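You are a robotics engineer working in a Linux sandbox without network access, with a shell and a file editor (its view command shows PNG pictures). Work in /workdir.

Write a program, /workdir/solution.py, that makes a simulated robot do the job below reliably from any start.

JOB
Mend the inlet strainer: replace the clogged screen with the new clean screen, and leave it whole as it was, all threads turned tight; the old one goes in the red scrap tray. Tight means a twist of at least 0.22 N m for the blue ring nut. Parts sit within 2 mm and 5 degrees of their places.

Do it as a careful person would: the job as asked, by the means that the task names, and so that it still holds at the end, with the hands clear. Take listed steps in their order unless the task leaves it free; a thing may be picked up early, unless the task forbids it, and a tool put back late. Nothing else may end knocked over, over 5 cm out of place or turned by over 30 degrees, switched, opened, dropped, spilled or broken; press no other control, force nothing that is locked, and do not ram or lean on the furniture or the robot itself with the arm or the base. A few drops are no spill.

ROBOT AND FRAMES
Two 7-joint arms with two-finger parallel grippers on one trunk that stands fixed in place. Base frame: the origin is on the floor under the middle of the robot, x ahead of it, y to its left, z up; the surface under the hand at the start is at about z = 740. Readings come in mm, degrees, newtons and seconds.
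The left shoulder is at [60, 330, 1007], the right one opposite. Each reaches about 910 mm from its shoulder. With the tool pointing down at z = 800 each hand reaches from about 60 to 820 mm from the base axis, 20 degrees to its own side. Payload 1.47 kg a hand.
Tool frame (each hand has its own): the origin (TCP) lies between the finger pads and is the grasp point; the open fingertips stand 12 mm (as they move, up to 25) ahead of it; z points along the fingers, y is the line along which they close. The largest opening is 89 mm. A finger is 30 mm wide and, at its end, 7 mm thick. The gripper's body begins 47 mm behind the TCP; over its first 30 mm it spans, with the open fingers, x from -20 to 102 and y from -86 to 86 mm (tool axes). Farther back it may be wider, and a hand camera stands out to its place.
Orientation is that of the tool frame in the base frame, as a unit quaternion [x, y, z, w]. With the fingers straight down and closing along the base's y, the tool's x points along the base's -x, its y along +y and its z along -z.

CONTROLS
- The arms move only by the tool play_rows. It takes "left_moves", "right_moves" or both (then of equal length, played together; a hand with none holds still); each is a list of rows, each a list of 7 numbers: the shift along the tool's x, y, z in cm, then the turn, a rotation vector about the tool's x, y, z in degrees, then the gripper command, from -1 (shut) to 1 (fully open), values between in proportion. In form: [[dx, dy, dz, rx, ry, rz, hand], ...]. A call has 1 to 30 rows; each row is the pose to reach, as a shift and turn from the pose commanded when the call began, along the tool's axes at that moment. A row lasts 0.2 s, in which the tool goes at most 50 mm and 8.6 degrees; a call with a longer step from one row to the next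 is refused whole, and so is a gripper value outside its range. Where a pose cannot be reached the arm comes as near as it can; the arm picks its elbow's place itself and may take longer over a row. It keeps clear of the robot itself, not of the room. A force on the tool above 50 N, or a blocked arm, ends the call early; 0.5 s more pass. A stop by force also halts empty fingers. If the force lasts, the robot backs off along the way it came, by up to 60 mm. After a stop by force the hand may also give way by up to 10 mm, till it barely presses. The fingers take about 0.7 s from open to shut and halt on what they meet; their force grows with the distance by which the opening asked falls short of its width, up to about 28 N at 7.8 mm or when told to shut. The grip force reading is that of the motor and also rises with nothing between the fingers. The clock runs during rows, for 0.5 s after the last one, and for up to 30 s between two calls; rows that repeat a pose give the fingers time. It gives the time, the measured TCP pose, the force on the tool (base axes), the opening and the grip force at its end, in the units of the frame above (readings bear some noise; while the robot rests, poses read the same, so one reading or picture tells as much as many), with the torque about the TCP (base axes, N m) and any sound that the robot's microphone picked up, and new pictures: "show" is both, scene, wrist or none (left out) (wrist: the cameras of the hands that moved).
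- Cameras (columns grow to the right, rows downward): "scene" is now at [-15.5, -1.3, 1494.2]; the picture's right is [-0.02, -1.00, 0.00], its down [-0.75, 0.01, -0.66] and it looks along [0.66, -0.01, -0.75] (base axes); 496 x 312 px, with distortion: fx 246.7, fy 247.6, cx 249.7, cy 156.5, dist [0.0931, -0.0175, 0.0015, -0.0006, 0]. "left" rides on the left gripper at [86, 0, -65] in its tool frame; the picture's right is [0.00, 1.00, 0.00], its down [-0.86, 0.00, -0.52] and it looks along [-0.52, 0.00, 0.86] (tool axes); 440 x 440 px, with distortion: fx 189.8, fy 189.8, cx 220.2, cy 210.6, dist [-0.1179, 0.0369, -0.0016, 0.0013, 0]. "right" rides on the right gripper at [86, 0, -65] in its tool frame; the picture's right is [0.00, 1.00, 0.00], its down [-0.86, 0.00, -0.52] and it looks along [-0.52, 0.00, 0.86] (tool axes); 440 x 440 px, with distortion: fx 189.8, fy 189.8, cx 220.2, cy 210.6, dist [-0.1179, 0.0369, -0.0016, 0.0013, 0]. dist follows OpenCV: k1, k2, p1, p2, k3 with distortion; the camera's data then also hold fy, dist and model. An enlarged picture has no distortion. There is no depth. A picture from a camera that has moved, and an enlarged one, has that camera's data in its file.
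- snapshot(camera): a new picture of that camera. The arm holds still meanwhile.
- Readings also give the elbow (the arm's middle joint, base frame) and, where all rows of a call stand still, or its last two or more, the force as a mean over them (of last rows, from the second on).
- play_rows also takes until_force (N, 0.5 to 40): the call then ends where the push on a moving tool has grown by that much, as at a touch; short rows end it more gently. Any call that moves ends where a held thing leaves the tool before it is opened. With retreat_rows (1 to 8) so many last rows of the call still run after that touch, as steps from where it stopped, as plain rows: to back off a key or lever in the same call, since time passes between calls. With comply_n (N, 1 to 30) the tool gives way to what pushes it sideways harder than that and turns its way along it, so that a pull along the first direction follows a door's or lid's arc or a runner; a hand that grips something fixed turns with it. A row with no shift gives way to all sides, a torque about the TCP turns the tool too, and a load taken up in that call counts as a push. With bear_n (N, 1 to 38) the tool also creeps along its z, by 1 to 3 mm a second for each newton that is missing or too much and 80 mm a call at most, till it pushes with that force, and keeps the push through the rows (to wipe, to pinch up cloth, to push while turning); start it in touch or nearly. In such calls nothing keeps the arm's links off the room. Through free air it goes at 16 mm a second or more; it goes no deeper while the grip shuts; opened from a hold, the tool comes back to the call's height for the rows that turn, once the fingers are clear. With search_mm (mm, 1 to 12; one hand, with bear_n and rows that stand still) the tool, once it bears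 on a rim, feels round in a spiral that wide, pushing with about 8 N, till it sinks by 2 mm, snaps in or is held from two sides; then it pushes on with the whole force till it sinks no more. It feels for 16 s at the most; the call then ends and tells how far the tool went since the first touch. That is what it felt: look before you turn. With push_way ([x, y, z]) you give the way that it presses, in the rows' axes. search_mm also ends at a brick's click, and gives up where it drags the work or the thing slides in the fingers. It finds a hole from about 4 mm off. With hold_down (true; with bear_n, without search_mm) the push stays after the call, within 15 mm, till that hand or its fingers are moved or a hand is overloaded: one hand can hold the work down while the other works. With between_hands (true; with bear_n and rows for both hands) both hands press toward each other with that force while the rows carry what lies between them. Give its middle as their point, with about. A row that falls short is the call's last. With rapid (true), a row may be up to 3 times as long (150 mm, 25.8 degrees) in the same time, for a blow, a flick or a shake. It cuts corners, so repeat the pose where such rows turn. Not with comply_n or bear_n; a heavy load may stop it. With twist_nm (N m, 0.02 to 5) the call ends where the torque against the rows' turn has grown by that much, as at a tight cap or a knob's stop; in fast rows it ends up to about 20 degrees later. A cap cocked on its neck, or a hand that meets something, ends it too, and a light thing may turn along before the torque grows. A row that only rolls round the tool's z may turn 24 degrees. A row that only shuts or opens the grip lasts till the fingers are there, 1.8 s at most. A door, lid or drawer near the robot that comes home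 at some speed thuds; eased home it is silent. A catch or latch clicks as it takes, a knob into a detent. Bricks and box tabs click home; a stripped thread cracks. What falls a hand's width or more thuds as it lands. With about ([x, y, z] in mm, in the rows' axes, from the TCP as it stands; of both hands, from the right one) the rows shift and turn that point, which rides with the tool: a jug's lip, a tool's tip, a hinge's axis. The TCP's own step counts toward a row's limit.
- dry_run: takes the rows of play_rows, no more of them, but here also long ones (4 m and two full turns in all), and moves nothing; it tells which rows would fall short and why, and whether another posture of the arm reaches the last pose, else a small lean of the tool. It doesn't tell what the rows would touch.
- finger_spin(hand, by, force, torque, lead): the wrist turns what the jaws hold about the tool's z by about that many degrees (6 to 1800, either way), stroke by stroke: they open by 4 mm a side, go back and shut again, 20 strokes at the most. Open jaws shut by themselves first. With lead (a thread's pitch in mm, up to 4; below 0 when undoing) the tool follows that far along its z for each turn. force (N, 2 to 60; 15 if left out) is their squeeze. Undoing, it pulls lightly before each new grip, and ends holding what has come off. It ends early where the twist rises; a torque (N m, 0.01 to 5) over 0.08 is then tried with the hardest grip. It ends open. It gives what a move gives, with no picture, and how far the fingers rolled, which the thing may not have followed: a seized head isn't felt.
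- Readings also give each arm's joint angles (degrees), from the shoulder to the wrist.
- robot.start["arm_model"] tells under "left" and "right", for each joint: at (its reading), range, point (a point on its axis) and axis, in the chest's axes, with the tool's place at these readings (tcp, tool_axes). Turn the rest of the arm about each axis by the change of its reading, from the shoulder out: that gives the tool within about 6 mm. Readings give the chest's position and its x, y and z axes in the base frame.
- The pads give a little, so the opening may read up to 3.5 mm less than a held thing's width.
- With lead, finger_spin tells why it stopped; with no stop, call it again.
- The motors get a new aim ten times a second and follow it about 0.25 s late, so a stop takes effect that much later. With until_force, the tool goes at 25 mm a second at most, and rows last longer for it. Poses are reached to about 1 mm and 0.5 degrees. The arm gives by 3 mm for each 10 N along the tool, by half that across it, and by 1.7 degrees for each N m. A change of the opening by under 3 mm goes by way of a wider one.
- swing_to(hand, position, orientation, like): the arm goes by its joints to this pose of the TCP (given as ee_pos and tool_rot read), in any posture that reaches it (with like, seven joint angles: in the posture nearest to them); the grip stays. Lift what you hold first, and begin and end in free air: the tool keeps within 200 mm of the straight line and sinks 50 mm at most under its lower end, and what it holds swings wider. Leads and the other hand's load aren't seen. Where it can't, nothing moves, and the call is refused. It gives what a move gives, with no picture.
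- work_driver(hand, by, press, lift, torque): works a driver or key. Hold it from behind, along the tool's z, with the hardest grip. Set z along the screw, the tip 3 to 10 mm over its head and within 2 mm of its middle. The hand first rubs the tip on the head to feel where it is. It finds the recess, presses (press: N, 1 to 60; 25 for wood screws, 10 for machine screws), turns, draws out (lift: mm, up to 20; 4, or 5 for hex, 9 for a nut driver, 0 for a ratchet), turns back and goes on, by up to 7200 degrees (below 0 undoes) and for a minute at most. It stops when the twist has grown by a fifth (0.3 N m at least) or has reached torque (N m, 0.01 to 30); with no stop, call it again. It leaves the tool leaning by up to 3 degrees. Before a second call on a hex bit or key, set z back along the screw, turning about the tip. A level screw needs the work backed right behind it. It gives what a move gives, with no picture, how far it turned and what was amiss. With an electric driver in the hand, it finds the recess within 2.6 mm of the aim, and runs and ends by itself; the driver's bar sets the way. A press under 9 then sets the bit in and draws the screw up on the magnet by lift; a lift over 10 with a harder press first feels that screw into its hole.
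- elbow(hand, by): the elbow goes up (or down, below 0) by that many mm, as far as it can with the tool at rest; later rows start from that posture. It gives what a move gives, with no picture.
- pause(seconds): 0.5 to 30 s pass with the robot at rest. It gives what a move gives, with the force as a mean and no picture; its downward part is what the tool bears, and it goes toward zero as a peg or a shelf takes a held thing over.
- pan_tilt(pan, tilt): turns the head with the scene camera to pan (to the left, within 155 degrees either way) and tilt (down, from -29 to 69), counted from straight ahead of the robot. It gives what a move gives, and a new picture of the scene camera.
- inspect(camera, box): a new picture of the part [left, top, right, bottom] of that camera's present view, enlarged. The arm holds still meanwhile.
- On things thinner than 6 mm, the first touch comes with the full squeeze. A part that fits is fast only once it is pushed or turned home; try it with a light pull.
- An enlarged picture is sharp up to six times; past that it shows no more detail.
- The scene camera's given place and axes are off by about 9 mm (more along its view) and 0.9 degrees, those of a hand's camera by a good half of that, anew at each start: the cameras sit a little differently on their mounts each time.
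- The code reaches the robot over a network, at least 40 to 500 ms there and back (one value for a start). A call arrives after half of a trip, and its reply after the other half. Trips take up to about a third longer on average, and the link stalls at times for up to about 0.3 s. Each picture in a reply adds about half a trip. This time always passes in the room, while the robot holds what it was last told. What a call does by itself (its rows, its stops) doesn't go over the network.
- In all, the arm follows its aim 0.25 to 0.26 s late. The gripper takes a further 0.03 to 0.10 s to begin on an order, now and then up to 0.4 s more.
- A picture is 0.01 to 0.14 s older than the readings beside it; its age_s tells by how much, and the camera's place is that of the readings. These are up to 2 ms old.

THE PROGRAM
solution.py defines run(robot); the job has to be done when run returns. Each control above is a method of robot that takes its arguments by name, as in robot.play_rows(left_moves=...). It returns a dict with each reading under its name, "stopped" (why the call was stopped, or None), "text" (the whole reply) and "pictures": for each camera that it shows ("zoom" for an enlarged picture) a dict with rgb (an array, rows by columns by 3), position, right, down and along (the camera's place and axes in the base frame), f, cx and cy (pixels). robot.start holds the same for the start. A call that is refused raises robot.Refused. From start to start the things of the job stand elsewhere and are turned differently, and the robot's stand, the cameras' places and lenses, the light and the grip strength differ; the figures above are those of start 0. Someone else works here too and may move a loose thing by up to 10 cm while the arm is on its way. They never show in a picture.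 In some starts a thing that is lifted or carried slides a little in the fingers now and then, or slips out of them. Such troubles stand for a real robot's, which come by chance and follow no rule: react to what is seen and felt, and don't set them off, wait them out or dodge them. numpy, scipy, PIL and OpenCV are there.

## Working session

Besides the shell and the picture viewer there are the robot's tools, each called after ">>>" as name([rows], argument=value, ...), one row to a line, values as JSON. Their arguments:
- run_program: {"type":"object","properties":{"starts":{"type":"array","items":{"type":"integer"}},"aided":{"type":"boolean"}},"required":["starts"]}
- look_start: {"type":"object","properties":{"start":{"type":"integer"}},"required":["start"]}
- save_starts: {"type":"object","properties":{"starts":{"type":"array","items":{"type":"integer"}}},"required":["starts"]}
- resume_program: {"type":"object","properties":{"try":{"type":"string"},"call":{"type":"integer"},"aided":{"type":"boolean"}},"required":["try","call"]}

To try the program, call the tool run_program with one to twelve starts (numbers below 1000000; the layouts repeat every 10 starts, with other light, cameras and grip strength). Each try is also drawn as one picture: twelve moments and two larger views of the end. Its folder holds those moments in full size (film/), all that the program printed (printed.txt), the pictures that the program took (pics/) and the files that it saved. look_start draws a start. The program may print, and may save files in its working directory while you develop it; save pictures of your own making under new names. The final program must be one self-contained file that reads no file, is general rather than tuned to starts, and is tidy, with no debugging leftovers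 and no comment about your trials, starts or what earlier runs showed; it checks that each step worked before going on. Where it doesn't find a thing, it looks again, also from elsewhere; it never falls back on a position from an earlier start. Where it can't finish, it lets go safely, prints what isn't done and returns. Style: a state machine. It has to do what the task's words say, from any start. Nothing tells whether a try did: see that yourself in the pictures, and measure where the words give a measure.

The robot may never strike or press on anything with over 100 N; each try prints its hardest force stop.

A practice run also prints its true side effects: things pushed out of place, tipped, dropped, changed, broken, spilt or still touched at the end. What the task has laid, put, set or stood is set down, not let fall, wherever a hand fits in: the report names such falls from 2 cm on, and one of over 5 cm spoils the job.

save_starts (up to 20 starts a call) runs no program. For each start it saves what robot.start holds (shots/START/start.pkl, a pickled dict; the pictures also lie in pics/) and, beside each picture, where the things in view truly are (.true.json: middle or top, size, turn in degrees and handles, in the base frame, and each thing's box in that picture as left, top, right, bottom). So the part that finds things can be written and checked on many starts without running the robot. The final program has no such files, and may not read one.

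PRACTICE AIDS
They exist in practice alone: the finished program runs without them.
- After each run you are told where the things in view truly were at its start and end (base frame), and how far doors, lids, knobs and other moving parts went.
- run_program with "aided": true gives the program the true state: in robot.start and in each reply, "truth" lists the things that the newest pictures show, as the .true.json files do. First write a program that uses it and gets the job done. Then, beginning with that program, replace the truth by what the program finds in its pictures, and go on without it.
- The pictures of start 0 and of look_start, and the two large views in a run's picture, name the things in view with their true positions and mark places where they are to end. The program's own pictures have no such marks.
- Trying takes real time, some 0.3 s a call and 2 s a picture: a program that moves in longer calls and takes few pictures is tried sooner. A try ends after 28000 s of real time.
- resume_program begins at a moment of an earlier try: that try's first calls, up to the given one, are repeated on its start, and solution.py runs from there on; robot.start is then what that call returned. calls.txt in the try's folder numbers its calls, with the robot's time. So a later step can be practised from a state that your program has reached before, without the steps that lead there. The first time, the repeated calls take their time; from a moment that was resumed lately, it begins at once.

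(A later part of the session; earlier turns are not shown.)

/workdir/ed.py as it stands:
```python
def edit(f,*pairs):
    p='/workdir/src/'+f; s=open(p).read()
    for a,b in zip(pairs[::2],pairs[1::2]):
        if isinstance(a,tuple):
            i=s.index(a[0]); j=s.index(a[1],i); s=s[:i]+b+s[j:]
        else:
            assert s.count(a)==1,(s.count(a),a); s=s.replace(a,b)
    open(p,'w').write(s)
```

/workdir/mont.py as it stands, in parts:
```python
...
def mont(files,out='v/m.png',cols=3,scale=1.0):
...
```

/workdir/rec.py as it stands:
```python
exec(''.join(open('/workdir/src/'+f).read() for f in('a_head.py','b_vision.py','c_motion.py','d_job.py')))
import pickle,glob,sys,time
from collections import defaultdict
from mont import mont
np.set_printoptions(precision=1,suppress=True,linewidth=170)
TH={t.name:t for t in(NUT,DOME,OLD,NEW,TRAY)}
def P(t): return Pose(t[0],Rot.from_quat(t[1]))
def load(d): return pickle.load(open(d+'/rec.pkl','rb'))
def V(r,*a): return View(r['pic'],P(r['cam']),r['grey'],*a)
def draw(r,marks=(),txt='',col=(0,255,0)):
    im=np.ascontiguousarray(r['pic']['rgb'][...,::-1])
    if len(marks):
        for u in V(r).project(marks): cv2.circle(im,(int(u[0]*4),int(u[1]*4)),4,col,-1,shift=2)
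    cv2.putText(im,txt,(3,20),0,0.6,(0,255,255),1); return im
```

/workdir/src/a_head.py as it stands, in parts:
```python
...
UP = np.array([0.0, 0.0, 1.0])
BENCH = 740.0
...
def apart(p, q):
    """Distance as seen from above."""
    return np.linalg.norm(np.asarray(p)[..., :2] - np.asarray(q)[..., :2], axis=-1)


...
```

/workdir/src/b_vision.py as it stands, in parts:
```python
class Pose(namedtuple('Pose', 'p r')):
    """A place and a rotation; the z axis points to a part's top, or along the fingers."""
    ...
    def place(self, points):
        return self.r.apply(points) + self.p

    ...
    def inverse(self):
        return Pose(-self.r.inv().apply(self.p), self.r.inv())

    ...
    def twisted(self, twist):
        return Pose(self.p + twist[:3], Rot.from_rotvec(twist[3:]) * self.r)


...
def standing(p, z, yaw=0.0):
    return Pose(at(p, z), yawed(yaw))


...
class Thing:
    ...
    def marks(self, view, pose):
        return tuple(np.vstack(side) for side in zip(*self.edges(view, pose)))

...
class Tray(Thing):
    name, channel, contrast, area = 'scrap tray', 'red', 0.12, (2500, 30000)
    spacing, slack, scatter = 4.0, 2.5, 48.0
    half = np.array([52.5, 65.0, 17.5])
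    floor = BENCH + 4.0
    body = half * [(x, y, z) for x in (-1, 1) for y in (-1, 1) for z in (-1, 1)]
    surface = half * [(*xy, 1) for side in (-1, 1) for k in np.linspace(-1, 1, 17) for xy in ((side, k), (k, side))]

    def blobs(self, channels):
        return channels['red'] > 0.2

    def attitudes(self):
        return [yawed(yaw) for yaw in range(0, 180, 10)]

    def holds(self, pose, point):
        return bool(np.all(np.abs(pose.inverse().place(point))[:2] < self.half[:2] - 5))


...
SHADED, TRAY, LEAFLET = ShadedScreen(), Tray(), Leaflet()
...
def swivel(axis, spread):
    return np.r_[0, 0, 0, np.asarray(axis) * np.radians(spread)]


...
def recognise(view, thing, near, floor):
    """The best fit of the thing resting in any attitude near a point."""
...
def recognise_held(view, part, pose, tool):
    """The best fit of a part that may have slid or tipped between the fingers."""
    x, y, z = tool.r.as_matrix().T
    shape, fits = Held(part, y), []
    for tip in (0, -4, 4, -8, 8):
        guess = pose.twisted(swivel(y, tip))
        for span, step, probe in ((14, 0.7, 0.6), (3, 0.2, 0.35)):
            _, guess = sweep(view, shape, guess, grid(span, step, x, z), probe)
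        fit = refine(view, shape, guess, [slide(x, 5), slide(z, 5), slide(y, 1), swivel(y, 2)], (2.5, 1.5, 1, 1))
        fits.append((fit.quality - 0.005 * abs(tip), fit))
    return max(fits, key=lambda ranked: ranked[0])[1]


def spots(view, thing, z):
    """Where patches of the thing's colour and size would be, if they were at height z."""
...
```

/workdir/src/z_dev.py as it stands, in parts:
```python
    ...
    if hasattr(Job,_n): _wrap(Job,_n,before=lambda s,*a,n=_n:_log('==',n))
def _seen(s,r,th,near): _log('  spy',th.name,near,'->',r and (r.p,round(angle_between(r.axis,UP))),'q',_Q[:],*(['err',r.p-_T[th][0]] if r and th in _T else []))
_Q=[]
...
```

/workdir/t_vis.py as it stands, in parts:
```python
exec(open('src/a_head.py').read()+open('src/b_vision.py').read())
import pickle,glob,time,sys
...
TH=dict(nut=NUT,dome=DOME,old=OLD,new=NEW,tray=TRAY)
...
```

```bash
cd /workdir && cat src/d_job.py
```

```text
# ---------------------------------------------------------------- what stands where, and ways round it

class Bench:
    """The last seen poses of the things on the bench."""
    housing = np.vstack([grid(48, 8) * [0.75, 1, 0] + 6 * UP, turned((24, 25), (23, 50), (9, 56)),
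                         [(x, y, 28) for x in (-7, 7) for y in range(-60, 61, 8)]])

    def __init__(self):
        self.strainer = None    # the point of the bench under its axis
        self.overview = None
        self.poses = {}

    def fitted(self, pose):
        return apart(pose.p, self.strainer) < 8

    def seat(self, part):
        return self.strainer + part.seat * UP

    def in_tray(self, point):
        return TRAY in self.poses and TRAY.holds(self.poses[TRAY], point)

    def floor(self, point):
        return TRAY.floor if self.in_tray(point) else BENCH

    def printed(self, view, point):
        """Whether what seems to be at the point is only a drawing on the leaflet."""
        leaflet = self.poses[LEAFLET]
        return leaflet.inverse().place(point)[0] > 15 and view.covers(leaflet.place(LEAFLET.surface), point[None])[0]

    def obstacles(self, but=None):
        found = [pose.place(thing.surface) for thing, pose in self.poses.items() if thing is not but]
        return found + [self.housing + self.strainer]

    def skyline(self):
        """A height that clears all but the leaflet."""
        return max([BENCH + 60] + [points[:, 2].max() for points in self.obstacles(but=LEAFLET)]) + 18

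    def cheapest(self, options, opening, but=None):
        """Of (tool pose, cost) pairs, the best pose that is in reach and keeps the hand off other things."""
        obstacles, aloft, ranked = self.obstacles(but), self.skyline() + 36, []
        for tool, cost in options:
            if in_reach(tool) and in_reach(tool.at_height(aloft)):
                room = np.array([clearances(tool, opening, points).min() for points in obstacles])
                if room.min() > 1:
                    ranked.append((cost + 0.2 * np.sum(np.maximum(20 - room, 0) ** 2), tool))
        if not ranked:
            raise Mishap('the hand has no clear way to the place')
        return min(ranked, key=lambda option: option[0])[1]

    def bare(self, point):
        light = self.overview.sample('light', point + grid(45, 7.5))
        return light.max() < 1.3 * light.min()

    def free_place(self, stretch):
        """A bare spot near the strainer with room round it, about so far from the shoulder."""
        others = np.vstack(self.obstacles())
        places = [p for p in self.strainer + grid(280, 20) if p[0] <= self.strainer[0] and self.bare(p)]
        if not places:
            raise Mishap('no bare spot shows on the bench')
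        return min(places, key=lambda p: 4 * max(0, 130 - apart(others, p).min()) + apart(p, self.strainer)
                   + abs(apart(p, SHOULDER) - stretch))


def resting_pitch(part, axis):
    """For a part held with this axis: the tool's pitch that sets it down nearest to upright, and its tilt then."""
    lean = np.degrees(np.arctan2(-axis[0], -axis[2]))
    on_side = 90 - np.degrees(part.lying)
    for tilt in (0, on_side, -on_side, 180):
        pitch = wrapped(tilt - lean)
        if PITCHES[0] - 3 <= pitch <= PITCHES[1] + 3:
            return np.clip(pitch, *PITCHES), tilt
    raise Mishap(f'the {part.name} cannot be set down as it is held')


# ---------------------------------------------------------------- finding, taking and placing parts

class Worker:
    lookout = np.array([480.0, 120.0, 1000.0])
    nudges = [(0, 0), (0, 0), (0.9, 0), (-0.9, 0), (0, 0.8), (0, -0.8), (1.8, 0), (-1.8, 0),
              (0.9, 1), (-0.9, -1), (0.9, -1), (-0.9, 1), (2.8, 0), (-2.8, 0)]

    def __init__(self, robot):
        self.robot = robot
        self.arm = Arm(robot)
        self.eye = Eye(robot, self.arm)
        self.bench = Bench()

    # -- getting about

    def cruising(self, tool):
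        """The tool's pose, at a height where neither the hand nor its load meets anything."""
        points = np.array([(-15, 0, 25), (15, 0, 25), (102, 0, -47), (-50, 0, -77)])
        if self.arm.held:
            points = np.vstack([points, self.arm.in_hand.place(self.arm.held.body)])
        return tool.at_height(max(tool.p[2], self.bench.skyline() - tool.r.apply(points)[:, 2].min()))

    def rise(self, speed=100.0):
        goal = self.cruising(self.arm.aim)
        if goal.p[2] > self.arm.aim.p[2] + 3:
            self.arm.glide(goal, speed)

    def route(self, goal, bow):
        """Poses from here to the goal that keep the wrist within its range, bowed toward the robot."""
        start = self.arm.aim
        turn = roll_of(goal) + outward(goal.p) - self.arm.roll - outward(start.p)
        return [self.cruising(tool_pose(start.p + k * (goal.p - start.p) - [bow * np.sin(np.pi * k), 0, 0],
                                        yaw_of(start) + k * turn, (1 - k) * pitch_of(start) + k * pitch_of(goal)))
                for k in np.linspace(0, 1, 17)[1:]]

    def travel(self, goal):
        """Takes the hand to above the goal, over the things on the bench and round the leaflet."""
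        self.rise()
        obstacles = np.vstack(self.bench.obstacles())
        for bow in (0, 50, 110, 180):
            route = self.route(self.cruising(goal), bow)
            room = [clearances(tool, WIDE_OPEN, obstacles).min() for tool in route]
            if min(room) >= min(15, room[0] - 2, room[-1] - 2) and self.arm.can_follow(route):
                self.arm.follow(route)
                if not self.arm.aim_known:
                    self.arm.swing(route[-1], self.arm.joints)
                return
        raise Mishap('the arm has no clear way to the place')

    def effort(self, tool):
        return 0.05 * abs(roll_of(tool) - self.arm.roll) + 0.5 * abs(pitch_of(tool))

    # -- looking

    def stations(self):
        """Moves the camera from one viewpoint to the next, beginning where it is."""
        yield
        for x, y, roll in ((-140, 0, 25), (-60, -130, 70), (-60, 150, 310), (-60, 0, 190), (-170, -200, 25)):
            p = self.bench.strainer + [x, y, 230]
            self.travel(tool_pose(p, outward(p) + roll))
            yield

    def spy(self, thing, near, expected=None):
        """The thing's pose, if a fresh picture shows it near that point."""
        if thing is TRAY:
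            fits = [recognise(self.eye.wide(), TRAY, near, BENCH)]
        else:
            view = self.eye.close(near)
            fits = [recognise(view, thing, near, self.bench.floor(near))]
            if thing is NEW and expected and fits[0].quality < NEW.good:
                fits = [refine(view, SHADED, expected, ACROSS, (3, 2, 1.2))]
            seat_taken = thing is NEW and OLD in self.bench.poses and self.bench.fitted(self.bench.poses[OLD])
            if apart(near, self.bench.strainer) < 90 and not seat_taken:
                fits.append(recognise_fitted(view, thing, self.bench.strainer))
        best = max(fits, key=lambda fit: fit.evidence)
        in_sight = 0.55 if self.arm.held else 1.0
        return best.pose if best.quality >= thing.good * in_sight else None

    def search(self, thing):
        """Looks for the thing from one viewpoint after another."""
        self.bench.poses.pop(thing, None)
        for _ in self.stations():
            view = self.eye.wide()
            for spot in sorted(spots(view, thing, BENCH + thing.shows_at), key=lambda p: apart(p, view.camera.p)):
                if apart(spot, self.bench.strainer) < 450 and not self.bench.printed(view, spot):
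                    pose = self.spy(thing, spot)
                    if pose:
                        self.bench.poses[thing] = pose
                        return pose
        raise Mishap(f'the {thing.name} is nowhere to be seen')

    def locate(self, thing):
        return self.bench.poses.get(thing) or self.search(thing)

    def confirm(self, thing, point, within=15.0):
        """Checks that the thing is at the point, and returns its pose as seen now."""
        pose = self.spy(thing, point, self.bench.poses.pop(thing, None))
        if pose:
            self.bench.poses[thing] = pose
        if not pose or np.linalg.norm(pose.p - point) > within:
            raise Mishap(f'the {thing.name} is not where it should be')
        return pose

    def check_in_hand(self):
        """Looks whether the held part has slid in the fingers, and if so notes where it is now."""
        arm = self.arm
        assumed = arm.pose.then(arm.in_hand)
        view = self.eye.close(arm.pose.p)
        fit = recognise_held(view, arm.held, assumed, arm.pose)
        shift = fit.pose.p - assumed.p
        in_picture = np.linalg.norm(np.cross(shift, unit(assumed.p - view.camera.p)))
        slid = in_picture > 1.5 or np.linalg.norm(shift) > 4.5 or angle_between(fit.pose.axis, assumed.axis) > 4
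        if slid and fit.quality >= Held.good:
            arm.note_in_hand(fit.pose)

    # -- taking

    def grasp(self, part, pose, yaw, pitch):
        on_end = abs(pose.axis[2]) > 0.7
        lowest = self.bench.floor(pose.p) + 3 + finger_depth(2 * part.radius, pitch)
        middle = self.bench.strainer if self.bench.fitted(pose) else pose.p
        return tool_pose(at(middle, max(pose.p[2] + part.grip * on_end, lowest)), yaw, pitch)

    def choose_grasp(self, part, pose, pitches):
        """The grasp that is easiest, and that lets the part be brought nearest to upright."""
        on_end = abs(pose.axis[2]) > 0.7
        options = []
        for yaw in outward(pose.p) + ROLLS if on_end else bearing(pose.axis) + np.array([0, 180]):
            for pitch in pitches:
                tool = self.grasp(part, pose, yaw, pitch)
                _, tilt = resting_pitch(part, tool.r.inv().apply(pose.axis))
                options.append((tool, self.effort(tool) + abs(tilt)))
        return self.bench.cheapest(options, part.opening, but=part)

    def reach_for(self, part, pitches):
        """Brings the open fingers round the part, looking again on the way down."""
        pose = self.locate(part)
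        tool = self.choose_grasp(part, pose, pitches)
        self.arm.opening = part.opening
        self.travel(tool)
        pose = self.confirm(part, pose.p)
        tool = self.grasp(part, pose, yaw_of(tool), pitch_of(tool))
        just_over = pose.place(part.body)[:, 2].max() + 6 + finger_depth(part.opening, pitch_of(tool))
        self.arm.glide(tool.at_height(just_over))
        pose = self.confirm(part, pose.p)
        tool = self.grasp(part, pose, yaw_of(tool), pitch_of(tool))
        if self.arm.follow([tool.at_height(just_over), tool], 22, until_force=5):
            raise Mishap(f'the fingers met something beside the {part.name}')
        return pose

    def take(self, part, pitches=(0, 20, 35, *PITCHES)):
        pose = self.reach_for(part, pitches)
        del self.bench.poses[part]
        self.arm.hold(part, pose)
        self.lift_from(pose)

    def lift_from(self, pose):
        self.rise(40 if self.bench.fitted(pose) else 100)

    # -- placing

    def holding_at(self, point, yaw):
        """The tool's pose that puts the middle of the held part at the point, level for setting down."""
        tool = tool_pose(point, yaw, resting_pitch(self.arm.held, self.arm.in_hand.axis)[0])
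        return tool.shifted(-tool.r.apply(self.arm.in_hand.p))

    def resting_on(self, spot):
        """Where the middle of the held part is when it rests at that spot."""
        attitude = self.holding_at(spot, 0).then(self.arm.in_hand).r
        return self.arm.held.rest(spot, attitude, self.bench.floor(spot)).p

    def carry_over(self, points, rolls=ROLLS):
        """Brings the held part over the first of the points that the hand can serve, and returns that."""
        options = [(self.holding_at(point, outward(point) + roll), 20 * rank)
                   for rank, point in enumerate(points) for roll in rolls]
        tool = self.bench.cheapest([(tool, cost + self.effort(tool)) for tool, cost in options],
                                   self.arm.held.release)
        self.travel(tool)
        return tool.place(self.arm.in_hand.p)

    def hover(self, point, height):
        """Lowers the held part to so far over the point; returns the tool's pose that would put it there."""
        for speed in (80, 30):
            self.check_in_hand()
            tool = self.holding_at(point, yaw_of(self.arm.aim))
            self.arm.glide(tool.shifted(height * UP), speed)
        return tool

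    def set_down(self, point):
        """From over the point, lowers the held part till it touches, and lets go."""
        part = self.arm.held
        tool = self.hover(point, 14)
        if not self.arm.follow([tool.shifted(-10 * UP)], 10, until_force=3):
            raise Mishap(f'nothing bears the {part.name}')
        self.leave()
        return self.confirm(part, point, within=25)

    def leave(self):
        self.bench.poses[self.arm.held] = self.arm.pose.then(self.arm.in_hand)
        self.arm.let_go()
        self.rise()

    def park(self):
        """Sets the held part on a free spot: upright, or else lying with its top toward the robot."""
        pitch, tilt = resting_pitch(self.arm.held, self.arm.in_hand.axis)
        rolls = ROLLS
        if pitch > 40 or 0 < tilt < 180:
            rolls = ROLLS[np.abs(ROLLS - 180) < 50]
        elif tilt < 0:
            rolls = ROLLS[np.abs(ROLLS - 180) > 120]
        spot = self.bench.free_place(500 + max(pitch, 0))
        self.set_down(self.carry_over([self.resting_on(spot)], rolls))

    def take_upright(self, part):
        """Takes the part from where it stands, first standing it up if it has fallen over."""
        for _ in range(4):
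            upright = self.locate(part).axis[2] > 0.7
            self.take(part)
            if upright:
                return
            self.park()
        raise Mishap(f'the {part.name} will not stand up')

    def peck(self, home):
        """Lowers the held part lightly; where it catches, lifts it a little and tries close by."""
        arm, misses, lowest, centre = self.arm, 0, np.inf, home
        while misses < len(self.nudges):
            aim = centre.shifted(yawed(yaw_of(home)).apply(at(self.nudges[misses], 0)))
            arm.follow([aim.at_height(arm.aim.p[2]), aim.shifted(-12 * UP)], 14, until_force=4)
            gap = arm.pose.p[2] - home.p[2]
            if gap < 1.8 or misses == len(self.nudges) - 1:
                return gap
            if gap < lowest - 2:
                misses, lowest, centre = 0, gap, aim
            misses += 1
            arm.glide(arm.aim.shifted(2 * UP))

    def insert(self, seat):
        """Lowers the held part onto its seat on the strainer, and lets go."""
        part = self.arm.held
        self.carry_over([seat])
        for _ in range(2):
            if self.peck(self.hover(seat, BENCH + part.clears + part.half + 8 - seat[2])) < 8:
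                self.leave()
                return
            self.rise(40)
        raise Mishap(f'the {part.name} does not go onto its seat')


# ---------------------------------------------------------------- the job

class Job(Worker):
    """A state machine. Each state checks its own result and returns the next state."""
    attempts = 6
    pitch_of_thread = 3.0
    tight = 0.35    # N m, with a margin over the 0.22 that is asked for

    def __init__(self, robot):
        super().__init__(robot)
        self.undone = ['the clogged screen is not in the scrap tray', 'the clean screen is not fitted',
                       'the strainer is not closed and tight again']

    def run(self):
        state, failures = self.make_room, Counter()
        while state:
            try:
                if failures[state]:
                    self.recover()
                state = state()
            except (Mishap, Unsafe, self.robot.Refused) as trouble:
                failures[state] += 1
                if isinstance(trouble, Unsafe) or failures[state] >= self.attempts:
                    state = self.give_up(trouble)

    def recover(self):
        """Gets the hand empty and into free air."""
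        arm = self.arm
        arm.rest(1.5)
        if arm.held and arm.width < 12:
            arm.held = None
        if self.bench.strainer is not None:
            if arm.held and not arm.grips(arm.held):
                arm.let_go()
            self.rise(40)
            if arm.held:
                self.park()

    def give_up(self, trouble):
        for step in (self.recover, self.recover, self.withdraw):
            try:
                step()
            except (Mishap, self.robot.Refused) as further:
                print(f'While letting go: {further}.')
        print(f'Stopped, because {trouble}. Not done: {"; ".join(self.undone) or "drawing the hand back"}.')

    def make_room(self):
        """The right hand goes up and aside, so that the left has the whole bench."""
        aside = tool_pose([520, -280, 1150], -30)
        reply = self.robot.swing_to(hand='right', position=aside.p.tolist(), orientation=aside.r.as_quat().tolist(),
                                    like=[6, 0, 0, 95, 0, 85, -140])
        if reply['stopped']:
            raise Unsafe(reply['stopped'])
        return self.find_strainer

    def find_strainer(self):
        """The strainer is the nearest blue ring on a housing; those farther off are drawn on its leaflet."""
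        for shift in ([0, 0, 0], [-40, -140, 0], [0, 160, 0], [-140, 0, 40]):
            p = self.lookout + shift
            self.arm.swing(tool_pose(p, outward(p) + 25))
            self.eye.balance(self.eye.snapshot())
            self.bench.overview = self.eye.wide(FINGERS_SHOW)
            self.arm.glide(tool_pose(p, outward(p) + 25, -30))
            view = self.eye.wide(FINGERS_SHOW)
            for spot in sorted(spots(view, STRAINER, BENCH + NUT.seat), key=lambda spot: spot[0]):
                spot = spot + 12 * heading(bearing(spot - view.camera.p))
                fit = recognise(self.eye.close(spot, 60), STRAINER, spot, BENCH + NUT.seat - NUT.half)
                leaflet = find_leaflet(view, fit.pose.p) if fit.quality >= STRAINER.good else None
                if leaflet:
                    self.bench.poses[LEAFLET] = leaflet
                    self.place_strainer(fit.pose.p)
                    return self.measure_strainer
        raise Mishap('the strainer is nowhere to be seen')

    def place_strainer(self, point):
        self.bench.strainer = at(point, BENCH)
        self.bench.poses.update({part: standing(point, BENCH + part.seat) for part in (NUT, DOME, OLD)})

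    def measure_strainer(self):
        """Pictures from three sides give the strainer's axis, and the camera's error on its mount."""
        axis, views = self.bench.strainer, []
        for roll, height in ((25, 185), (25, 148), (110, 148), (195, 148)):
            self.travel(tool_pose(axis + height * UP, outward(axis) + roll))
            views.append(self.eye.close(axis + (NUT.seat + NUT.half) * UP))
        fit, correction = calibrate(views, self.bench.poses[NUT])
        if fit.quality < 0.8:
            raise Mishap('the pictures of the strainer do not agree')
        self.eye.correction = self.eye.correction.then(correction)
        self.bench.poses[LEAFLET] = self.bench.poses[LEAFLET].shifted(at(fit.pose.p - axis, 0))
        self.place_strainer(fit.pose.p)
        return self.find_supplies

    def find_supplies(self):
        self.locate(TRAY)
        self.locate(NEW)
        return self.remove_nut

    def remove_nut(self):
        arm = self.arm
        if self.bench.fitted(self.locate(NUT)):
            pose = self.reach_for(NUT, [0])
            del self.bench.poses[NUT]
            arm.spin(by=-1440, force=40, lead=-self.pitch_of_thread)
            if 'come off' not in arm.stopped:
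                arm.set_opening(NUT.opening)
                raise Mishap('the ring nut has not come off its thread')
            arm.hold(NUT, pose.at_height(arm.pose.p[2] - NUT.grip - 1))
            self.lift_from(pose)
            self.park()
        return self.remove_dome

    def remove_dome(self):
        if self.bench.fitted(self.locate(DOME)):
            self.take(DOME, [0])
            self.park()
        return self.scrap_screen

    def scrap_screen(self):
        tray = self.locate(TRAY)
        over = at(tray.p + 20 * heading(outward(tray.p)), BENCH + 120)
        self.take(OLD, [pitch for pitch in (0, 20) if in_reach(tool_pose(over, outward(over) + 180, pitch))] + [35])
        inside = sorted(tray.place(grid(18, 18)), key=lambda p: apart(p, tray.p))
        point = self.carry_over([self.resting_on(spot) for spot in inside])
        self.confirm(TRAY, tray.p)
        self.hover(point, 42)
        self.confirm(TRAY, tray.p)
        if not self.bench.in_tray(self.set_down(point).p):
            raise Mishap('the clogged screen is not in the tray')
        self.undone.pop(0)
        return self.fit_screen

    def fit(self, part, play):
        self.take_upright(part)
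        seat = self.bench.seat(part) + part.thread * UP
        self.insert(seat)
        if abs(pitch_of(self.arm.aim)) > 5:
            self.travel(tool_pose(seat, yaw_of(self.arm.aim)))
        self.confirm(part, seat, within=play)

    def fit_screen(self):
        self.fit(NEW, 3.0)
        self.undone.pop(0)
        return self.fit_dome

    def fit_dome(self):
        self.fit(DOME, 2.5)
        return self.fit_nut

    def fit_nut(self):
        self.fit(NUT, 4.0)
        return self.tighten

    def tighten(self):
        arm = self.arm
        self.reach_for(NUT, [0])
        arm.spin(by=1440, force=30, lead=self.pitch_of_thread, torque=self.tight)
        tight = 'rose to the torque' in arm.stopped
        arm.set_opening(NUT.opening)
        self.rise()
        self.confirm(NUT, self.bench.seat(NUT), within=1.8)
        if not tight:
            raise Mishap('the ring nut is not tight')
        self.undone.pop(0)
        return self.withdraw

    def withdraw(self):
        if self.bench.strainer is not None:
            self.travel(tool_pose(self.lookout, outward(self.lookout) + np.clip(self.arm.roll, 60, 300)))


def run(robot):
    Job(robot).run()
```

```bash
cd /workdir && python3 - <<'E'
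from ed import edit
edit('z_dev.py','def _seen(s,r,th,near):','def _seen(s,r,th,near,*a):')
E
grep -E 'spy|==|strainer|!!' runs/014_start41/log.txt | head -40; cat t_held.py; cat mont.py
```

```text
== make_room
== find_strainer
  strainer [602.1 104.9 740. ] [0.99] leaf [711.6 244.8 740. ] [  0.    0.  -10.2]
== measure_strainer
  strainer [600.  109.7 740. ] [ 2.   1.5 -1.1]
== find_supplies
  spy scrap tray [752.9 -58.9 765. ] -> None q [0.52]
  spy scrap tray [741.4 -91.7 765. ] -> None q [0.61]
  spy scrap tray [732.8 -74.4 765. ] -> None q [0.36]
  spy scrap tray [744.1 -95.2 765. ] -> None q [0.54]
!! MISHAP the scrap tray is nowhere to be seen
== recover
== find_supplies
  spy scrap tray [744.1 -95.2 765. ] -> None q [0.54]
  spy scrap tray [752.4 -59.5 765. ] -> None q [0.53]
  spy scrap tray [741.6 -91.6 765. ] -> None q [0.58]
  spy scrap tray [733.  -75.1 765. ] -> None q [0.36]
  spy scrap tray [743.4 -96.6 765. ] -> None q [0.53]
!! MISHAP the scrap tray is nowhere to be seen
== recover
== find_supplies
  spy scrap tray [743.7 -96.5 765. ] -> None q [0.51]
  spy scrap tray [753.4 -59.  765. ] -> None q [0.52]
  spy scrap tray [741.4 -91.7 765. ] -> None q [0.57]
  spy scrap tray [731.9 -73.1 765. ] -> None q [0.36]
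  spy scrap tray [743.7 -96.3 765. ] -> None q [0.52]
!! MISHAP the scrap tray is nowhere to be seen
== recover
== find_supplies
  spy scrap tray [743.8 -96.2 765. ] -> None q [0.51]
  spy scrap tray [753.5 -59.2 765. ] -> None q [0.52]
  spy scrap tray [742.  -91.3 765. ] -> None q [0.58]
  spy scrap tray [734. -76. 765.] -> None q [0.37]
  spy scrap tray [743.6 -96.4 765. ] -> None q [0.54]
!! MISHAP the scrap tray is nowhere to be seen
== recover
== find_supplies
  spy scrap tray [743.7 -96.2 765. ] -> None q [0.56]
  spy scrap tray [753.6 -58.2 765. ] -> None q [0.52]
  spy scrap tray [742.2 -91.5 765. ] -> None q [0.56]
import t_vis
from t_vis import *
from collections import defaultdict
D=[load(d) for d in sorted(glob.glob('runs/009_*'))]
for TILT,t0 in ((3,0),(3,8)):
  S=defaultdict(list);rng=np.random.default_rng(0); t_vis.TILT=TILT
  for R,fit,cor,c0,mk in D:
    for r in R:
        if r['tag'].endswith('held'):
            n=r['tag'].split()[0];v=mk(r['zoom']);c=r['truth'][n][0];T=Pose(r['p'],Rot.from_quat(r['q']))
            loc=T.inverse().place(c); loc[1]=0
            p0=T.place(loc+rng.uniform(-8,8,3)*[1,0,1])
            f=recognise_held(v,TH[n],standing(p0,p0[2]).twisted(swivel(T.r.apply([0,1,0]),rng.uniform(-t0,t0))),T)
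            e=np.r_[T.r.inv().apply(f.pose.place([0,0,-TH[n].half])-c+TH[n].half*UP),T.r.inv().apply(f.pose.r.as_rotvec(degrees=True))[1],f.quality]; S[r['tag']].append(e)
  print(TILT,t0)
  for k,v in S.items():
    v=np.array(v); print(' ',k,len(v),'mean',v.mean(0)[:4],'sd',v.std(0)[:4],'max',np.abs(v).max(0)[:4],'q',round(v[:,4].min(),2),round(v[:,4].mean(),2))
import sys,cv2,numpy as np
def mont(files,out='v/m.png',cols=3,scale=1.0):
    ims=[]
    for f in files:
        im=cv2.imread(f) if isinstance(f,str) else f
        im=cv2.resize(im,None,fx=scale,fy=scale,interpolation=cv2.INTER_CUBIC if scale>1 else cv2.INTER_AREA)
        if isinstance(f,str): cv2.putText(im,f.split('/')[-1][:-4],(3,12),0,0.45,(0,255,255),1)
        ims.append(im)
    h=max(i.shape[0] for i in ims); w=max(i.shape[1] for i in ims)
    rows=-(-len(ims)//cols); M=np.zeros((rows*h,cols*w,3),np.uint8)
    for k,i in enumerate(ims): M[k//cols*h:k//cols*h+i.shape[0],k%cols*w:k%cols*w+i.shape[1]]=i
    cv2.imwrite(out,M)
if __name__=='__main__':
    mont(sys.argv[3:],cols=int(sys.argv[1]),scale=float(sys.argv[2]))
```

```bash
cd /workdir && cat > t_tray.py <<'E'
from rec import *
R=load('runs/014_start41')
ims=[]
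for r in R[:24]:
    if r['pic']['rgb'].shape[0]==440 and 'dist' in r['pic']:
        v=V(r)
        sp=spots(v,TRAY,765)
        if sp:
            f=recognise(v,TRAY,sp[0],BENCH)
            print(r['n'],sp,f.pose.p,f.quality,r['truth'].get('scrap tray'))
            ims.append(draw(r,TRAY.marks(v,f.pose)[0],f"{r['n']} {f.quality:.2f}"))
mont(ims[2:10:2],cols=2)
E
python3 t_tray.py
```

```text
4 [array([755. , -55.2, 765. ])] [764.8 -95.3 757.5] 0.5765765765765766 (array([760., -83., 757.]), 0, -72.0)
6 [array([749.3, -86.1, 765. ])] [762.8 -94.7 757.5] 0.9074074074074074 (array([760., -83., 757.]), 0, -72.0)
24 [array([752.9, -58.9, 765. ])] [753.6 -88.1 757.5] 0.5181818181818182 (array([760., -83., 757.]), 0, -72.0)
25 [array([753.1, -58.8, 765. ])] [753.6 -88.2 757.5] 0.5181818181818182 (array([760., -83., 757.]), 0, -72.0)
28 [array([741.4, -91.7, 765. ])] [757.7 -87.3 757.5] 0.5803571428571429 (array([760., -83., 757.]), 0, -72.0)
29 [array([740.5, -91.1, 765. ])] [757.2 -87.  757.5] 0.5714285714285714 (array([760., -83., 757.]), 0, -72.0)
33 [array([732.8, -74.4, 765. ])] [753.  -99.8 757.5] 0.36633663366336633 (array([760., -83., 757.]), 0, -72.0)
34 [array([732.4, -74.5, 765. ])] [ 752.9 -100.   757.5] 0.3564356435643564 (array([760., -83., 757.]), 0, -72.0)
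41 [array([744.1, -95.2, 765. ])] [757.2 -83.1 757.5] 0.5566037735849056 (array([760., -83., 757.]), 0, -72.0)
42 [array([743.5, -95.1, 765. ])] [756.8 -83.3 757.5] 0.5377358490566038 (array([760., -83., 757.]), 0, -72.0)
44 [array([744.1, -95.2, 765. ])] [757.1 -83.3 757.5] 0.5377358490566038 (array([760., -83., 757.]), 0, -72.0)
45 [array([744.2, -95.2, 765. ])] [757.  -83.3 757.5] 0.5377358490566038 (array([760., -83., 757.]), 0, -72.0)
48 [array([752.4, -59.5, 765. ])] [753.5 -87.7 757.5] 0.5181818181818182 (array([760., -83., 757.]), 0, -72.0)
49 [array([752.1, -59.4, 765. ])] [753.4 -87.6 757.5] 0.5272727272727272 (array([760., -83., 757.]), 0, -72.0)
52 [array([741.6, -91.6, 765. ])] [757.8 -87.  757.5] 0.5803571428571429 (array([760., -83., 757.]), 0, -72.0)
53 [array([741.7, -91.9, 765. ])] [758.  -87.2 757.5] 0.5803571428571429 (array([760., -83., 757.]), 0, -72.0)
57 [array([733. , -75.1, 765. ])] [ 753.2 -100.3  757.5] 0.3564356435643564 (array([760., -83., 757.]), 0, -72.0)
```

View /workdir/v/m.png

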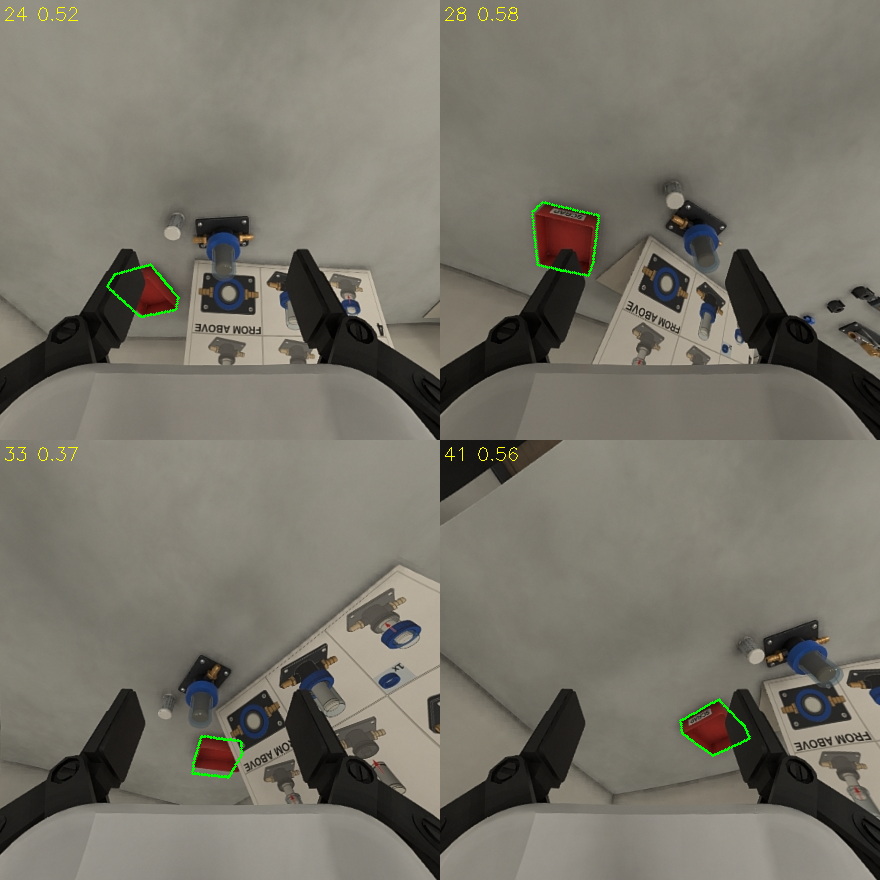

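```bash
cd /workdir && cat > t_tray.py <<'E'
from rec import *
for sl in (2.5,3.5):
  Tray.slack=sl; A=[]
  for d in sorted(glob.glob('runs/012_*'))+['runs/014_start41']:
    for r in load(d)[:60]:
      if 'dist' in r['pic'] and r['n']>10 and 'scrap tray' in r['truth']:
        v=V(r); t=r['truth']['scrap tray']
        sp=[s for s in spots(v,TRAY,765) if apart(s,t[0])<70] if not r['held'] else [t[0]]
        if sp:
            f=recognise(v,TRAY,sp[0],BENCH)
            A.append((bool(r['held']),round(f.quality,2),round(float(apart(f.pose.p,t[0]))),d[-2:]))
  print(sl,'free',sorted(set((float(a[1]),a[2]) for a in A if not a[0])));print(' held',sorted(set((float(a[1]),a[2]) for a in A if a[0])))
E
python3 t_tray.py
```

```text
2.5 free [(0.36, 18), (0.36, 19), (0.37, 18), (0.37, 19), (0.38, 19), (0.48, 5), (0.5, 5), (0.51, 3), (0.52, 3), (0.52, 4), (0.52, 7), (0.52, 8), (0.53, 3), (0.53, 4), (0.53, 8), (0.54, 3), (0.54, 4), (0.55, 3), (0.56, 3), (0.56, 4), (0.56, 5), (0.57, 2), (0.57, 3), (0.57, 5), (0.58, 2), (0.58, 3), (0.58, 4), (0.58, 5), (0.58, 6), (0.6, 1), (0.61, 1), (0.64, 1), (0.64, 2), (0.66, 4), (0.69, 3), (0.7, 3), (0.7, 4), (0.71, 1), (0.71, 2), (0.71, 4), (0.73, 5), (0.77, 3), (0.8, 3), (0.81, 3), (0.83, 2), (0.84, 3), (0.87, 2), (0.88, 3), (0.92, 2), (0.93, 2), (0.96, 0), (0.96, 1)]
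 held [(0.7, 1), (0.71, 1), (0.73, 0), (0.73, 1), (0.74, 0), (0.74, 1), (0.75, 1), (0.76, 0), (0.76, 1), (0.77, 0), (0.77, 1), (0.78, 1), (0.78, 2), (0.79, 1), (0.8, 1)]
3.5 free [(0.36, 19), (0.37, 18), (0.37, 19), (0.38, 19), (0.52, 7), (0.52, 8), (0.53, 4), (0.53, 8), (0.56, 3), (0.56, 5), (0.57, 3), (0.58, 3), (0.59, 2), (0.59, 3), (0.6, 2), (0.6, 3), (0.62, 3), (0.62, 4), (0.62, 6), (0.63, 2), (0.63, 3), (0.66, 2), (0.67, 2), (0.68, 2), (0.7, 3), (0.7, 4), (0.72, 5), (0.74, 3), (0.75, 3), (0.75, 5), (0.76, 4), (0.76, 5), (0.77, 5), (0.78, 3), (0.78, 4), (0.78, 5), (0.79, 3), (0.8, 2), (0.81, 2), (0.82, 4), (0.83, 4), (0.85, 4), (0.86, 4), (0.88, 3), (0.91, 2), (0.91, 4), (0.92, 2), (0.93, 3), (0.95, 2), (0.96, 2), (0.96, 3), (0.97, 0), (0.97, 1), (0.98, 3)]
 held [(0.71, 1), (0.72, 1), (0.73, 0), (0.74, 0), (0.74, 1), (0.75, 1), (0.76, 0), (0.76, 1), (0.77, 0), (0.77, 1), (0.78, 1), (0.8, 0), (0.8, 1), (0.81, 2)]
```

```bash
cd /workdir && python3 - <<'E'
from ed import edit
edit('b_vision.py',"    spacing, slack, scatter = 4.0, 2.5, 48.0\n","    spacing, slack, scatter, good = 4.0, 2.5, 48.0, 0.47\n",
"fit.quality - 0.005 * abs(tip)","fit.quality - PEN * abs(tip)")
E
cat > t_held.py <<'E'
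import t_vis,sys
from t_vis import *
from collections import defaultdict
D=[load(d) for d in sorted(glob.glob('runs/009_*'))]
t_vis.PEN=float(sys.argv[1])
for t0 in (0,8):
  S=defaultdict(list);rng=np.random.default_rng(0)
  for R,fit,cor,c0,mk in D:
    for r in R:
        if r['tag'].endswith('held'):
            n=r['tag'].split()[0];v=mk(r['zoom']);c=r['truth'][n][0];T=Pose(r['p'],Rot.from_quat(r['q']))
            loc=T.inverse().place(c); loc[1]=0
            p0=T.place(loc+rng.uniform(-8,8,3)*[1,0,1])
            f=recognise_held(v,TH[n],standing(p0,p0[2]).twisted(swivel(T.r.apply([0,1,0]),rng.uniform(-t0,t0))),T)
            e=np.r_[T.r.inv().apply(f.pose.place([0,0,-TH[n].half])-c+TH[n].half*UP),T.r.inv().apply(f.pose.r.as_rotvec(degrees=True))[1],f.quality]; S[r['tag']].append(e)
  print(sys.argv[1],t0)
  for k,v in S.items():
    v=np.array(v); print(' ',k,len(v),'mean',v.mean(0)[:4],'sd',v.std(0)[:4],'max',np.abs(v).max(0)[:4],'q',round(v[:,4].min(),2),round(v[:,4].mean(),2))
E
nproc; for p in 0.005 0.02 0.04 1; do python3 t_held.py $p > /tmp/h$p.txt 2>&1 & done; wait; cat /tmp/h0.005.txt /tmp/h0.02.txt /tmp/h0.04.txt /tmp/h1.txt
```

```text
2
0.005 0
  nut held 23 mean [-0.6 -0.1  1.  -0.5] sd [0.5 0.4 0.4 0.3] max [1.6 0.9 1.6 1. ] q 0.98 1.0
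  dome held 23 mean [-1.9  0.   2.5 -0.6] sd [2.  0.4 2.8 2.7] max [5.9 0.8 7.6 5.9] q 0.5 0.61
  old held 12 mean [ 0.  -0.   0.9  0.3] sd [2.2 0.6 2.8 2.4] max [4.8 1.  7.7 5.2] q 0.59 0.69
  new held 11 mean [-0.1 -0.3  0.1 -1. ] sd [0.4 0.4 0.2 0.2] max [0.8 0.9 0.4 1.4] q 0.81 0.94
0.005 8
  nut held 23 mean [-0.6 -0.1  1.  -0.5] sd [0.5 0.4 0.4 0.3] max [1.6 0.9 1.5 1. ] q 0.98 1.0
  dome held 23 mean [-1.2  0.   1.6  0.3] sd [1.8 0.4 2.3 2.3] max [5.9 0.8 7.7 5.8] q 0.5 0.6
  old held 12 mean [-1.8 -0.1 -1.4 -3.6] sd [3.5 0.6 3.4 6.3] max [ 8.3  1.1  6.6 13.8] q 0.59 0.7
  new held 11 mean [-0.1 -0.2  0.2 -0.3] sd [0.4 0.4 0.7 2.3] max [0.8 0.9 2.2 6.8] q 0.83 0.94
0.02 0
  nut held 23 mean [-0.6 -0.1  1.  -0.5] sd [0.5 0.4 0.4 0.3] max [1.6 0.9 1.6 1. ] q 0.98 1.0
  dome held 23 mean [-0.9  0.   1.3  0.6] sd [1.1 0.4 1.5 1.3] max [5.  0.8 7.2 4.7] q 0.5 0.6
  old held 12 mean [ 0.6 -0.1  0.2 -0.2] sd [1.6 0.6 2.3 1.9] max [4.7 1.  7.7 5.2] q 0.59 0.69
  new held 11 mean [-0.1 -0.3  0.1 -1. ] sd [0.4 0.4 0.2 0.2] max [0.8 0.9 0.4 1.4] q 0.81 0.94
0.02 8
  nut held 23 mean [-0.6 -0.1  1.  -0.5] sd [0.5 0.4 0.4 0.3] max [1.6 0.9 1.5 1. ] q 0.98 1.0
  dome held 23 mean [-1.3  0.   1.7  0.2] sd [1.9 0.4 2.6 2.2] max [7.3 0.8 9.8 6.2] q 0.49 0.59
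  old held 12 mean [-0.1 -0.  -0.6 -1.5] sd [5.5 0.6 5.8 6.4] max [11.   1.1 10.9 11.2] q 0.54 0.68
  new held 11 mean [-0.6 -0.2  0.3 -1. ] sd [2.2 0.4 1.6 4.1] max [7.4 1.1 2.8 7.6] q 0.83 0.92
0.04 0
  nut held 23 mean [-0.6 -0.1  1.  -0.5] sd [0.5 0.4 0.4 0.3] max [1.6 0.9 1.6 1. ] q 0.98 1.0
  dome held 23 mean [-0.7  0.   1.   0.8] sd [0.6 0.4 0.8 0.7] max [2.3 0.8 2.4 2.2] q 0.5 0.59
  old held 12 mean [ 0.3 -0.1  0.5  0.2] sd [1.9 0.6 2.3 1.5] max [4.7 1.  7.7 5.2] q 0.59 0.68
  new held 11 mean [-0.1 -0.3  0.1 -1. ] sd [0.4 0.4 0.2 0.2] max [0.8 0.9 0.4 1.4] q 0.81 0.94
0.04 8
  nut held 23 mean [-0.6 -0.1  1.  -0.5] sd [0.5 0.4 0.4 0.3] max [1.6 0.9 1.5 1. ] q 0.98 1.0
  dome held 23 mean [-1.8  0.1  2.2  0.3] sd [2.1 0.4 2.7 2.9] max [7.3 0.8 9.8 6.2] q 0.49 0.57
  old held 12 mean [ 2.2 -0.1 -1.1 -0.6] sd [5.5 0.6 6.3 5.4] max [11.   1.1 10.9  8.8] q 0.54 0.65
  new held 11 mean [-0.  -0.3 -0.2 -1.8] sd [2.9 0.4 1.6 3.7] max [7.4 1.1 2.8 7.6] q 0.74 0.9
1 0
  nut held 23 mean [-0.6 -0.1  1.  -0.5] sd [0.5 0.4 0.4 0.3] max [1.6 0.9 1.6 1. ] q 0.98 1.0
  dome held 23 mean [-0.7  0.   1.   0.8] sd [0.6 0.4 0.8 0.7] max [2.3 0.8 2.4 2.2] q 0.5 0.59
  old held 12 mean [ 1.5 -0.2 -0.9 -0.3] sd [2.8 0.5 2.6 0.4] max [9.9 1.  9.3 0.9] q 0.57 0.67
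  new held 11 mean [-0.1 -0.3  0.1 -1. ] sd [0.4 0.4 0.2 0.2] max [0.8 0.9 0.4 1.4] q 0.81 0.94
1 8
  nut held 23 mean [-1.2 -0.   3.   1.3] sd [1.2 0.4 3.8 3.5] max [ 4.6  0.9 11.   8.8] q 0.75 0.95
  dome held 23 mean [-1.8  0.1  2.2  0.3] sd [2.1 0.4 2.7 2.9] max [7.3 0.8 9.8 6.2] q 0.49 0.57
  old held 12 mean [ 2.7 -0.  -1.6 -0.7] sd [5.7 0.5 6.4 5.7] max [11.   0.7 10.9  8.8] q 0.5 0.62
  new held 11 mean [ 0.1 -0.3 -0.5 -2.5] sd [2.9 0.4 1.9 4.2] max [7.4 1.1 3.4 8.4] q 0.64 0.88
```

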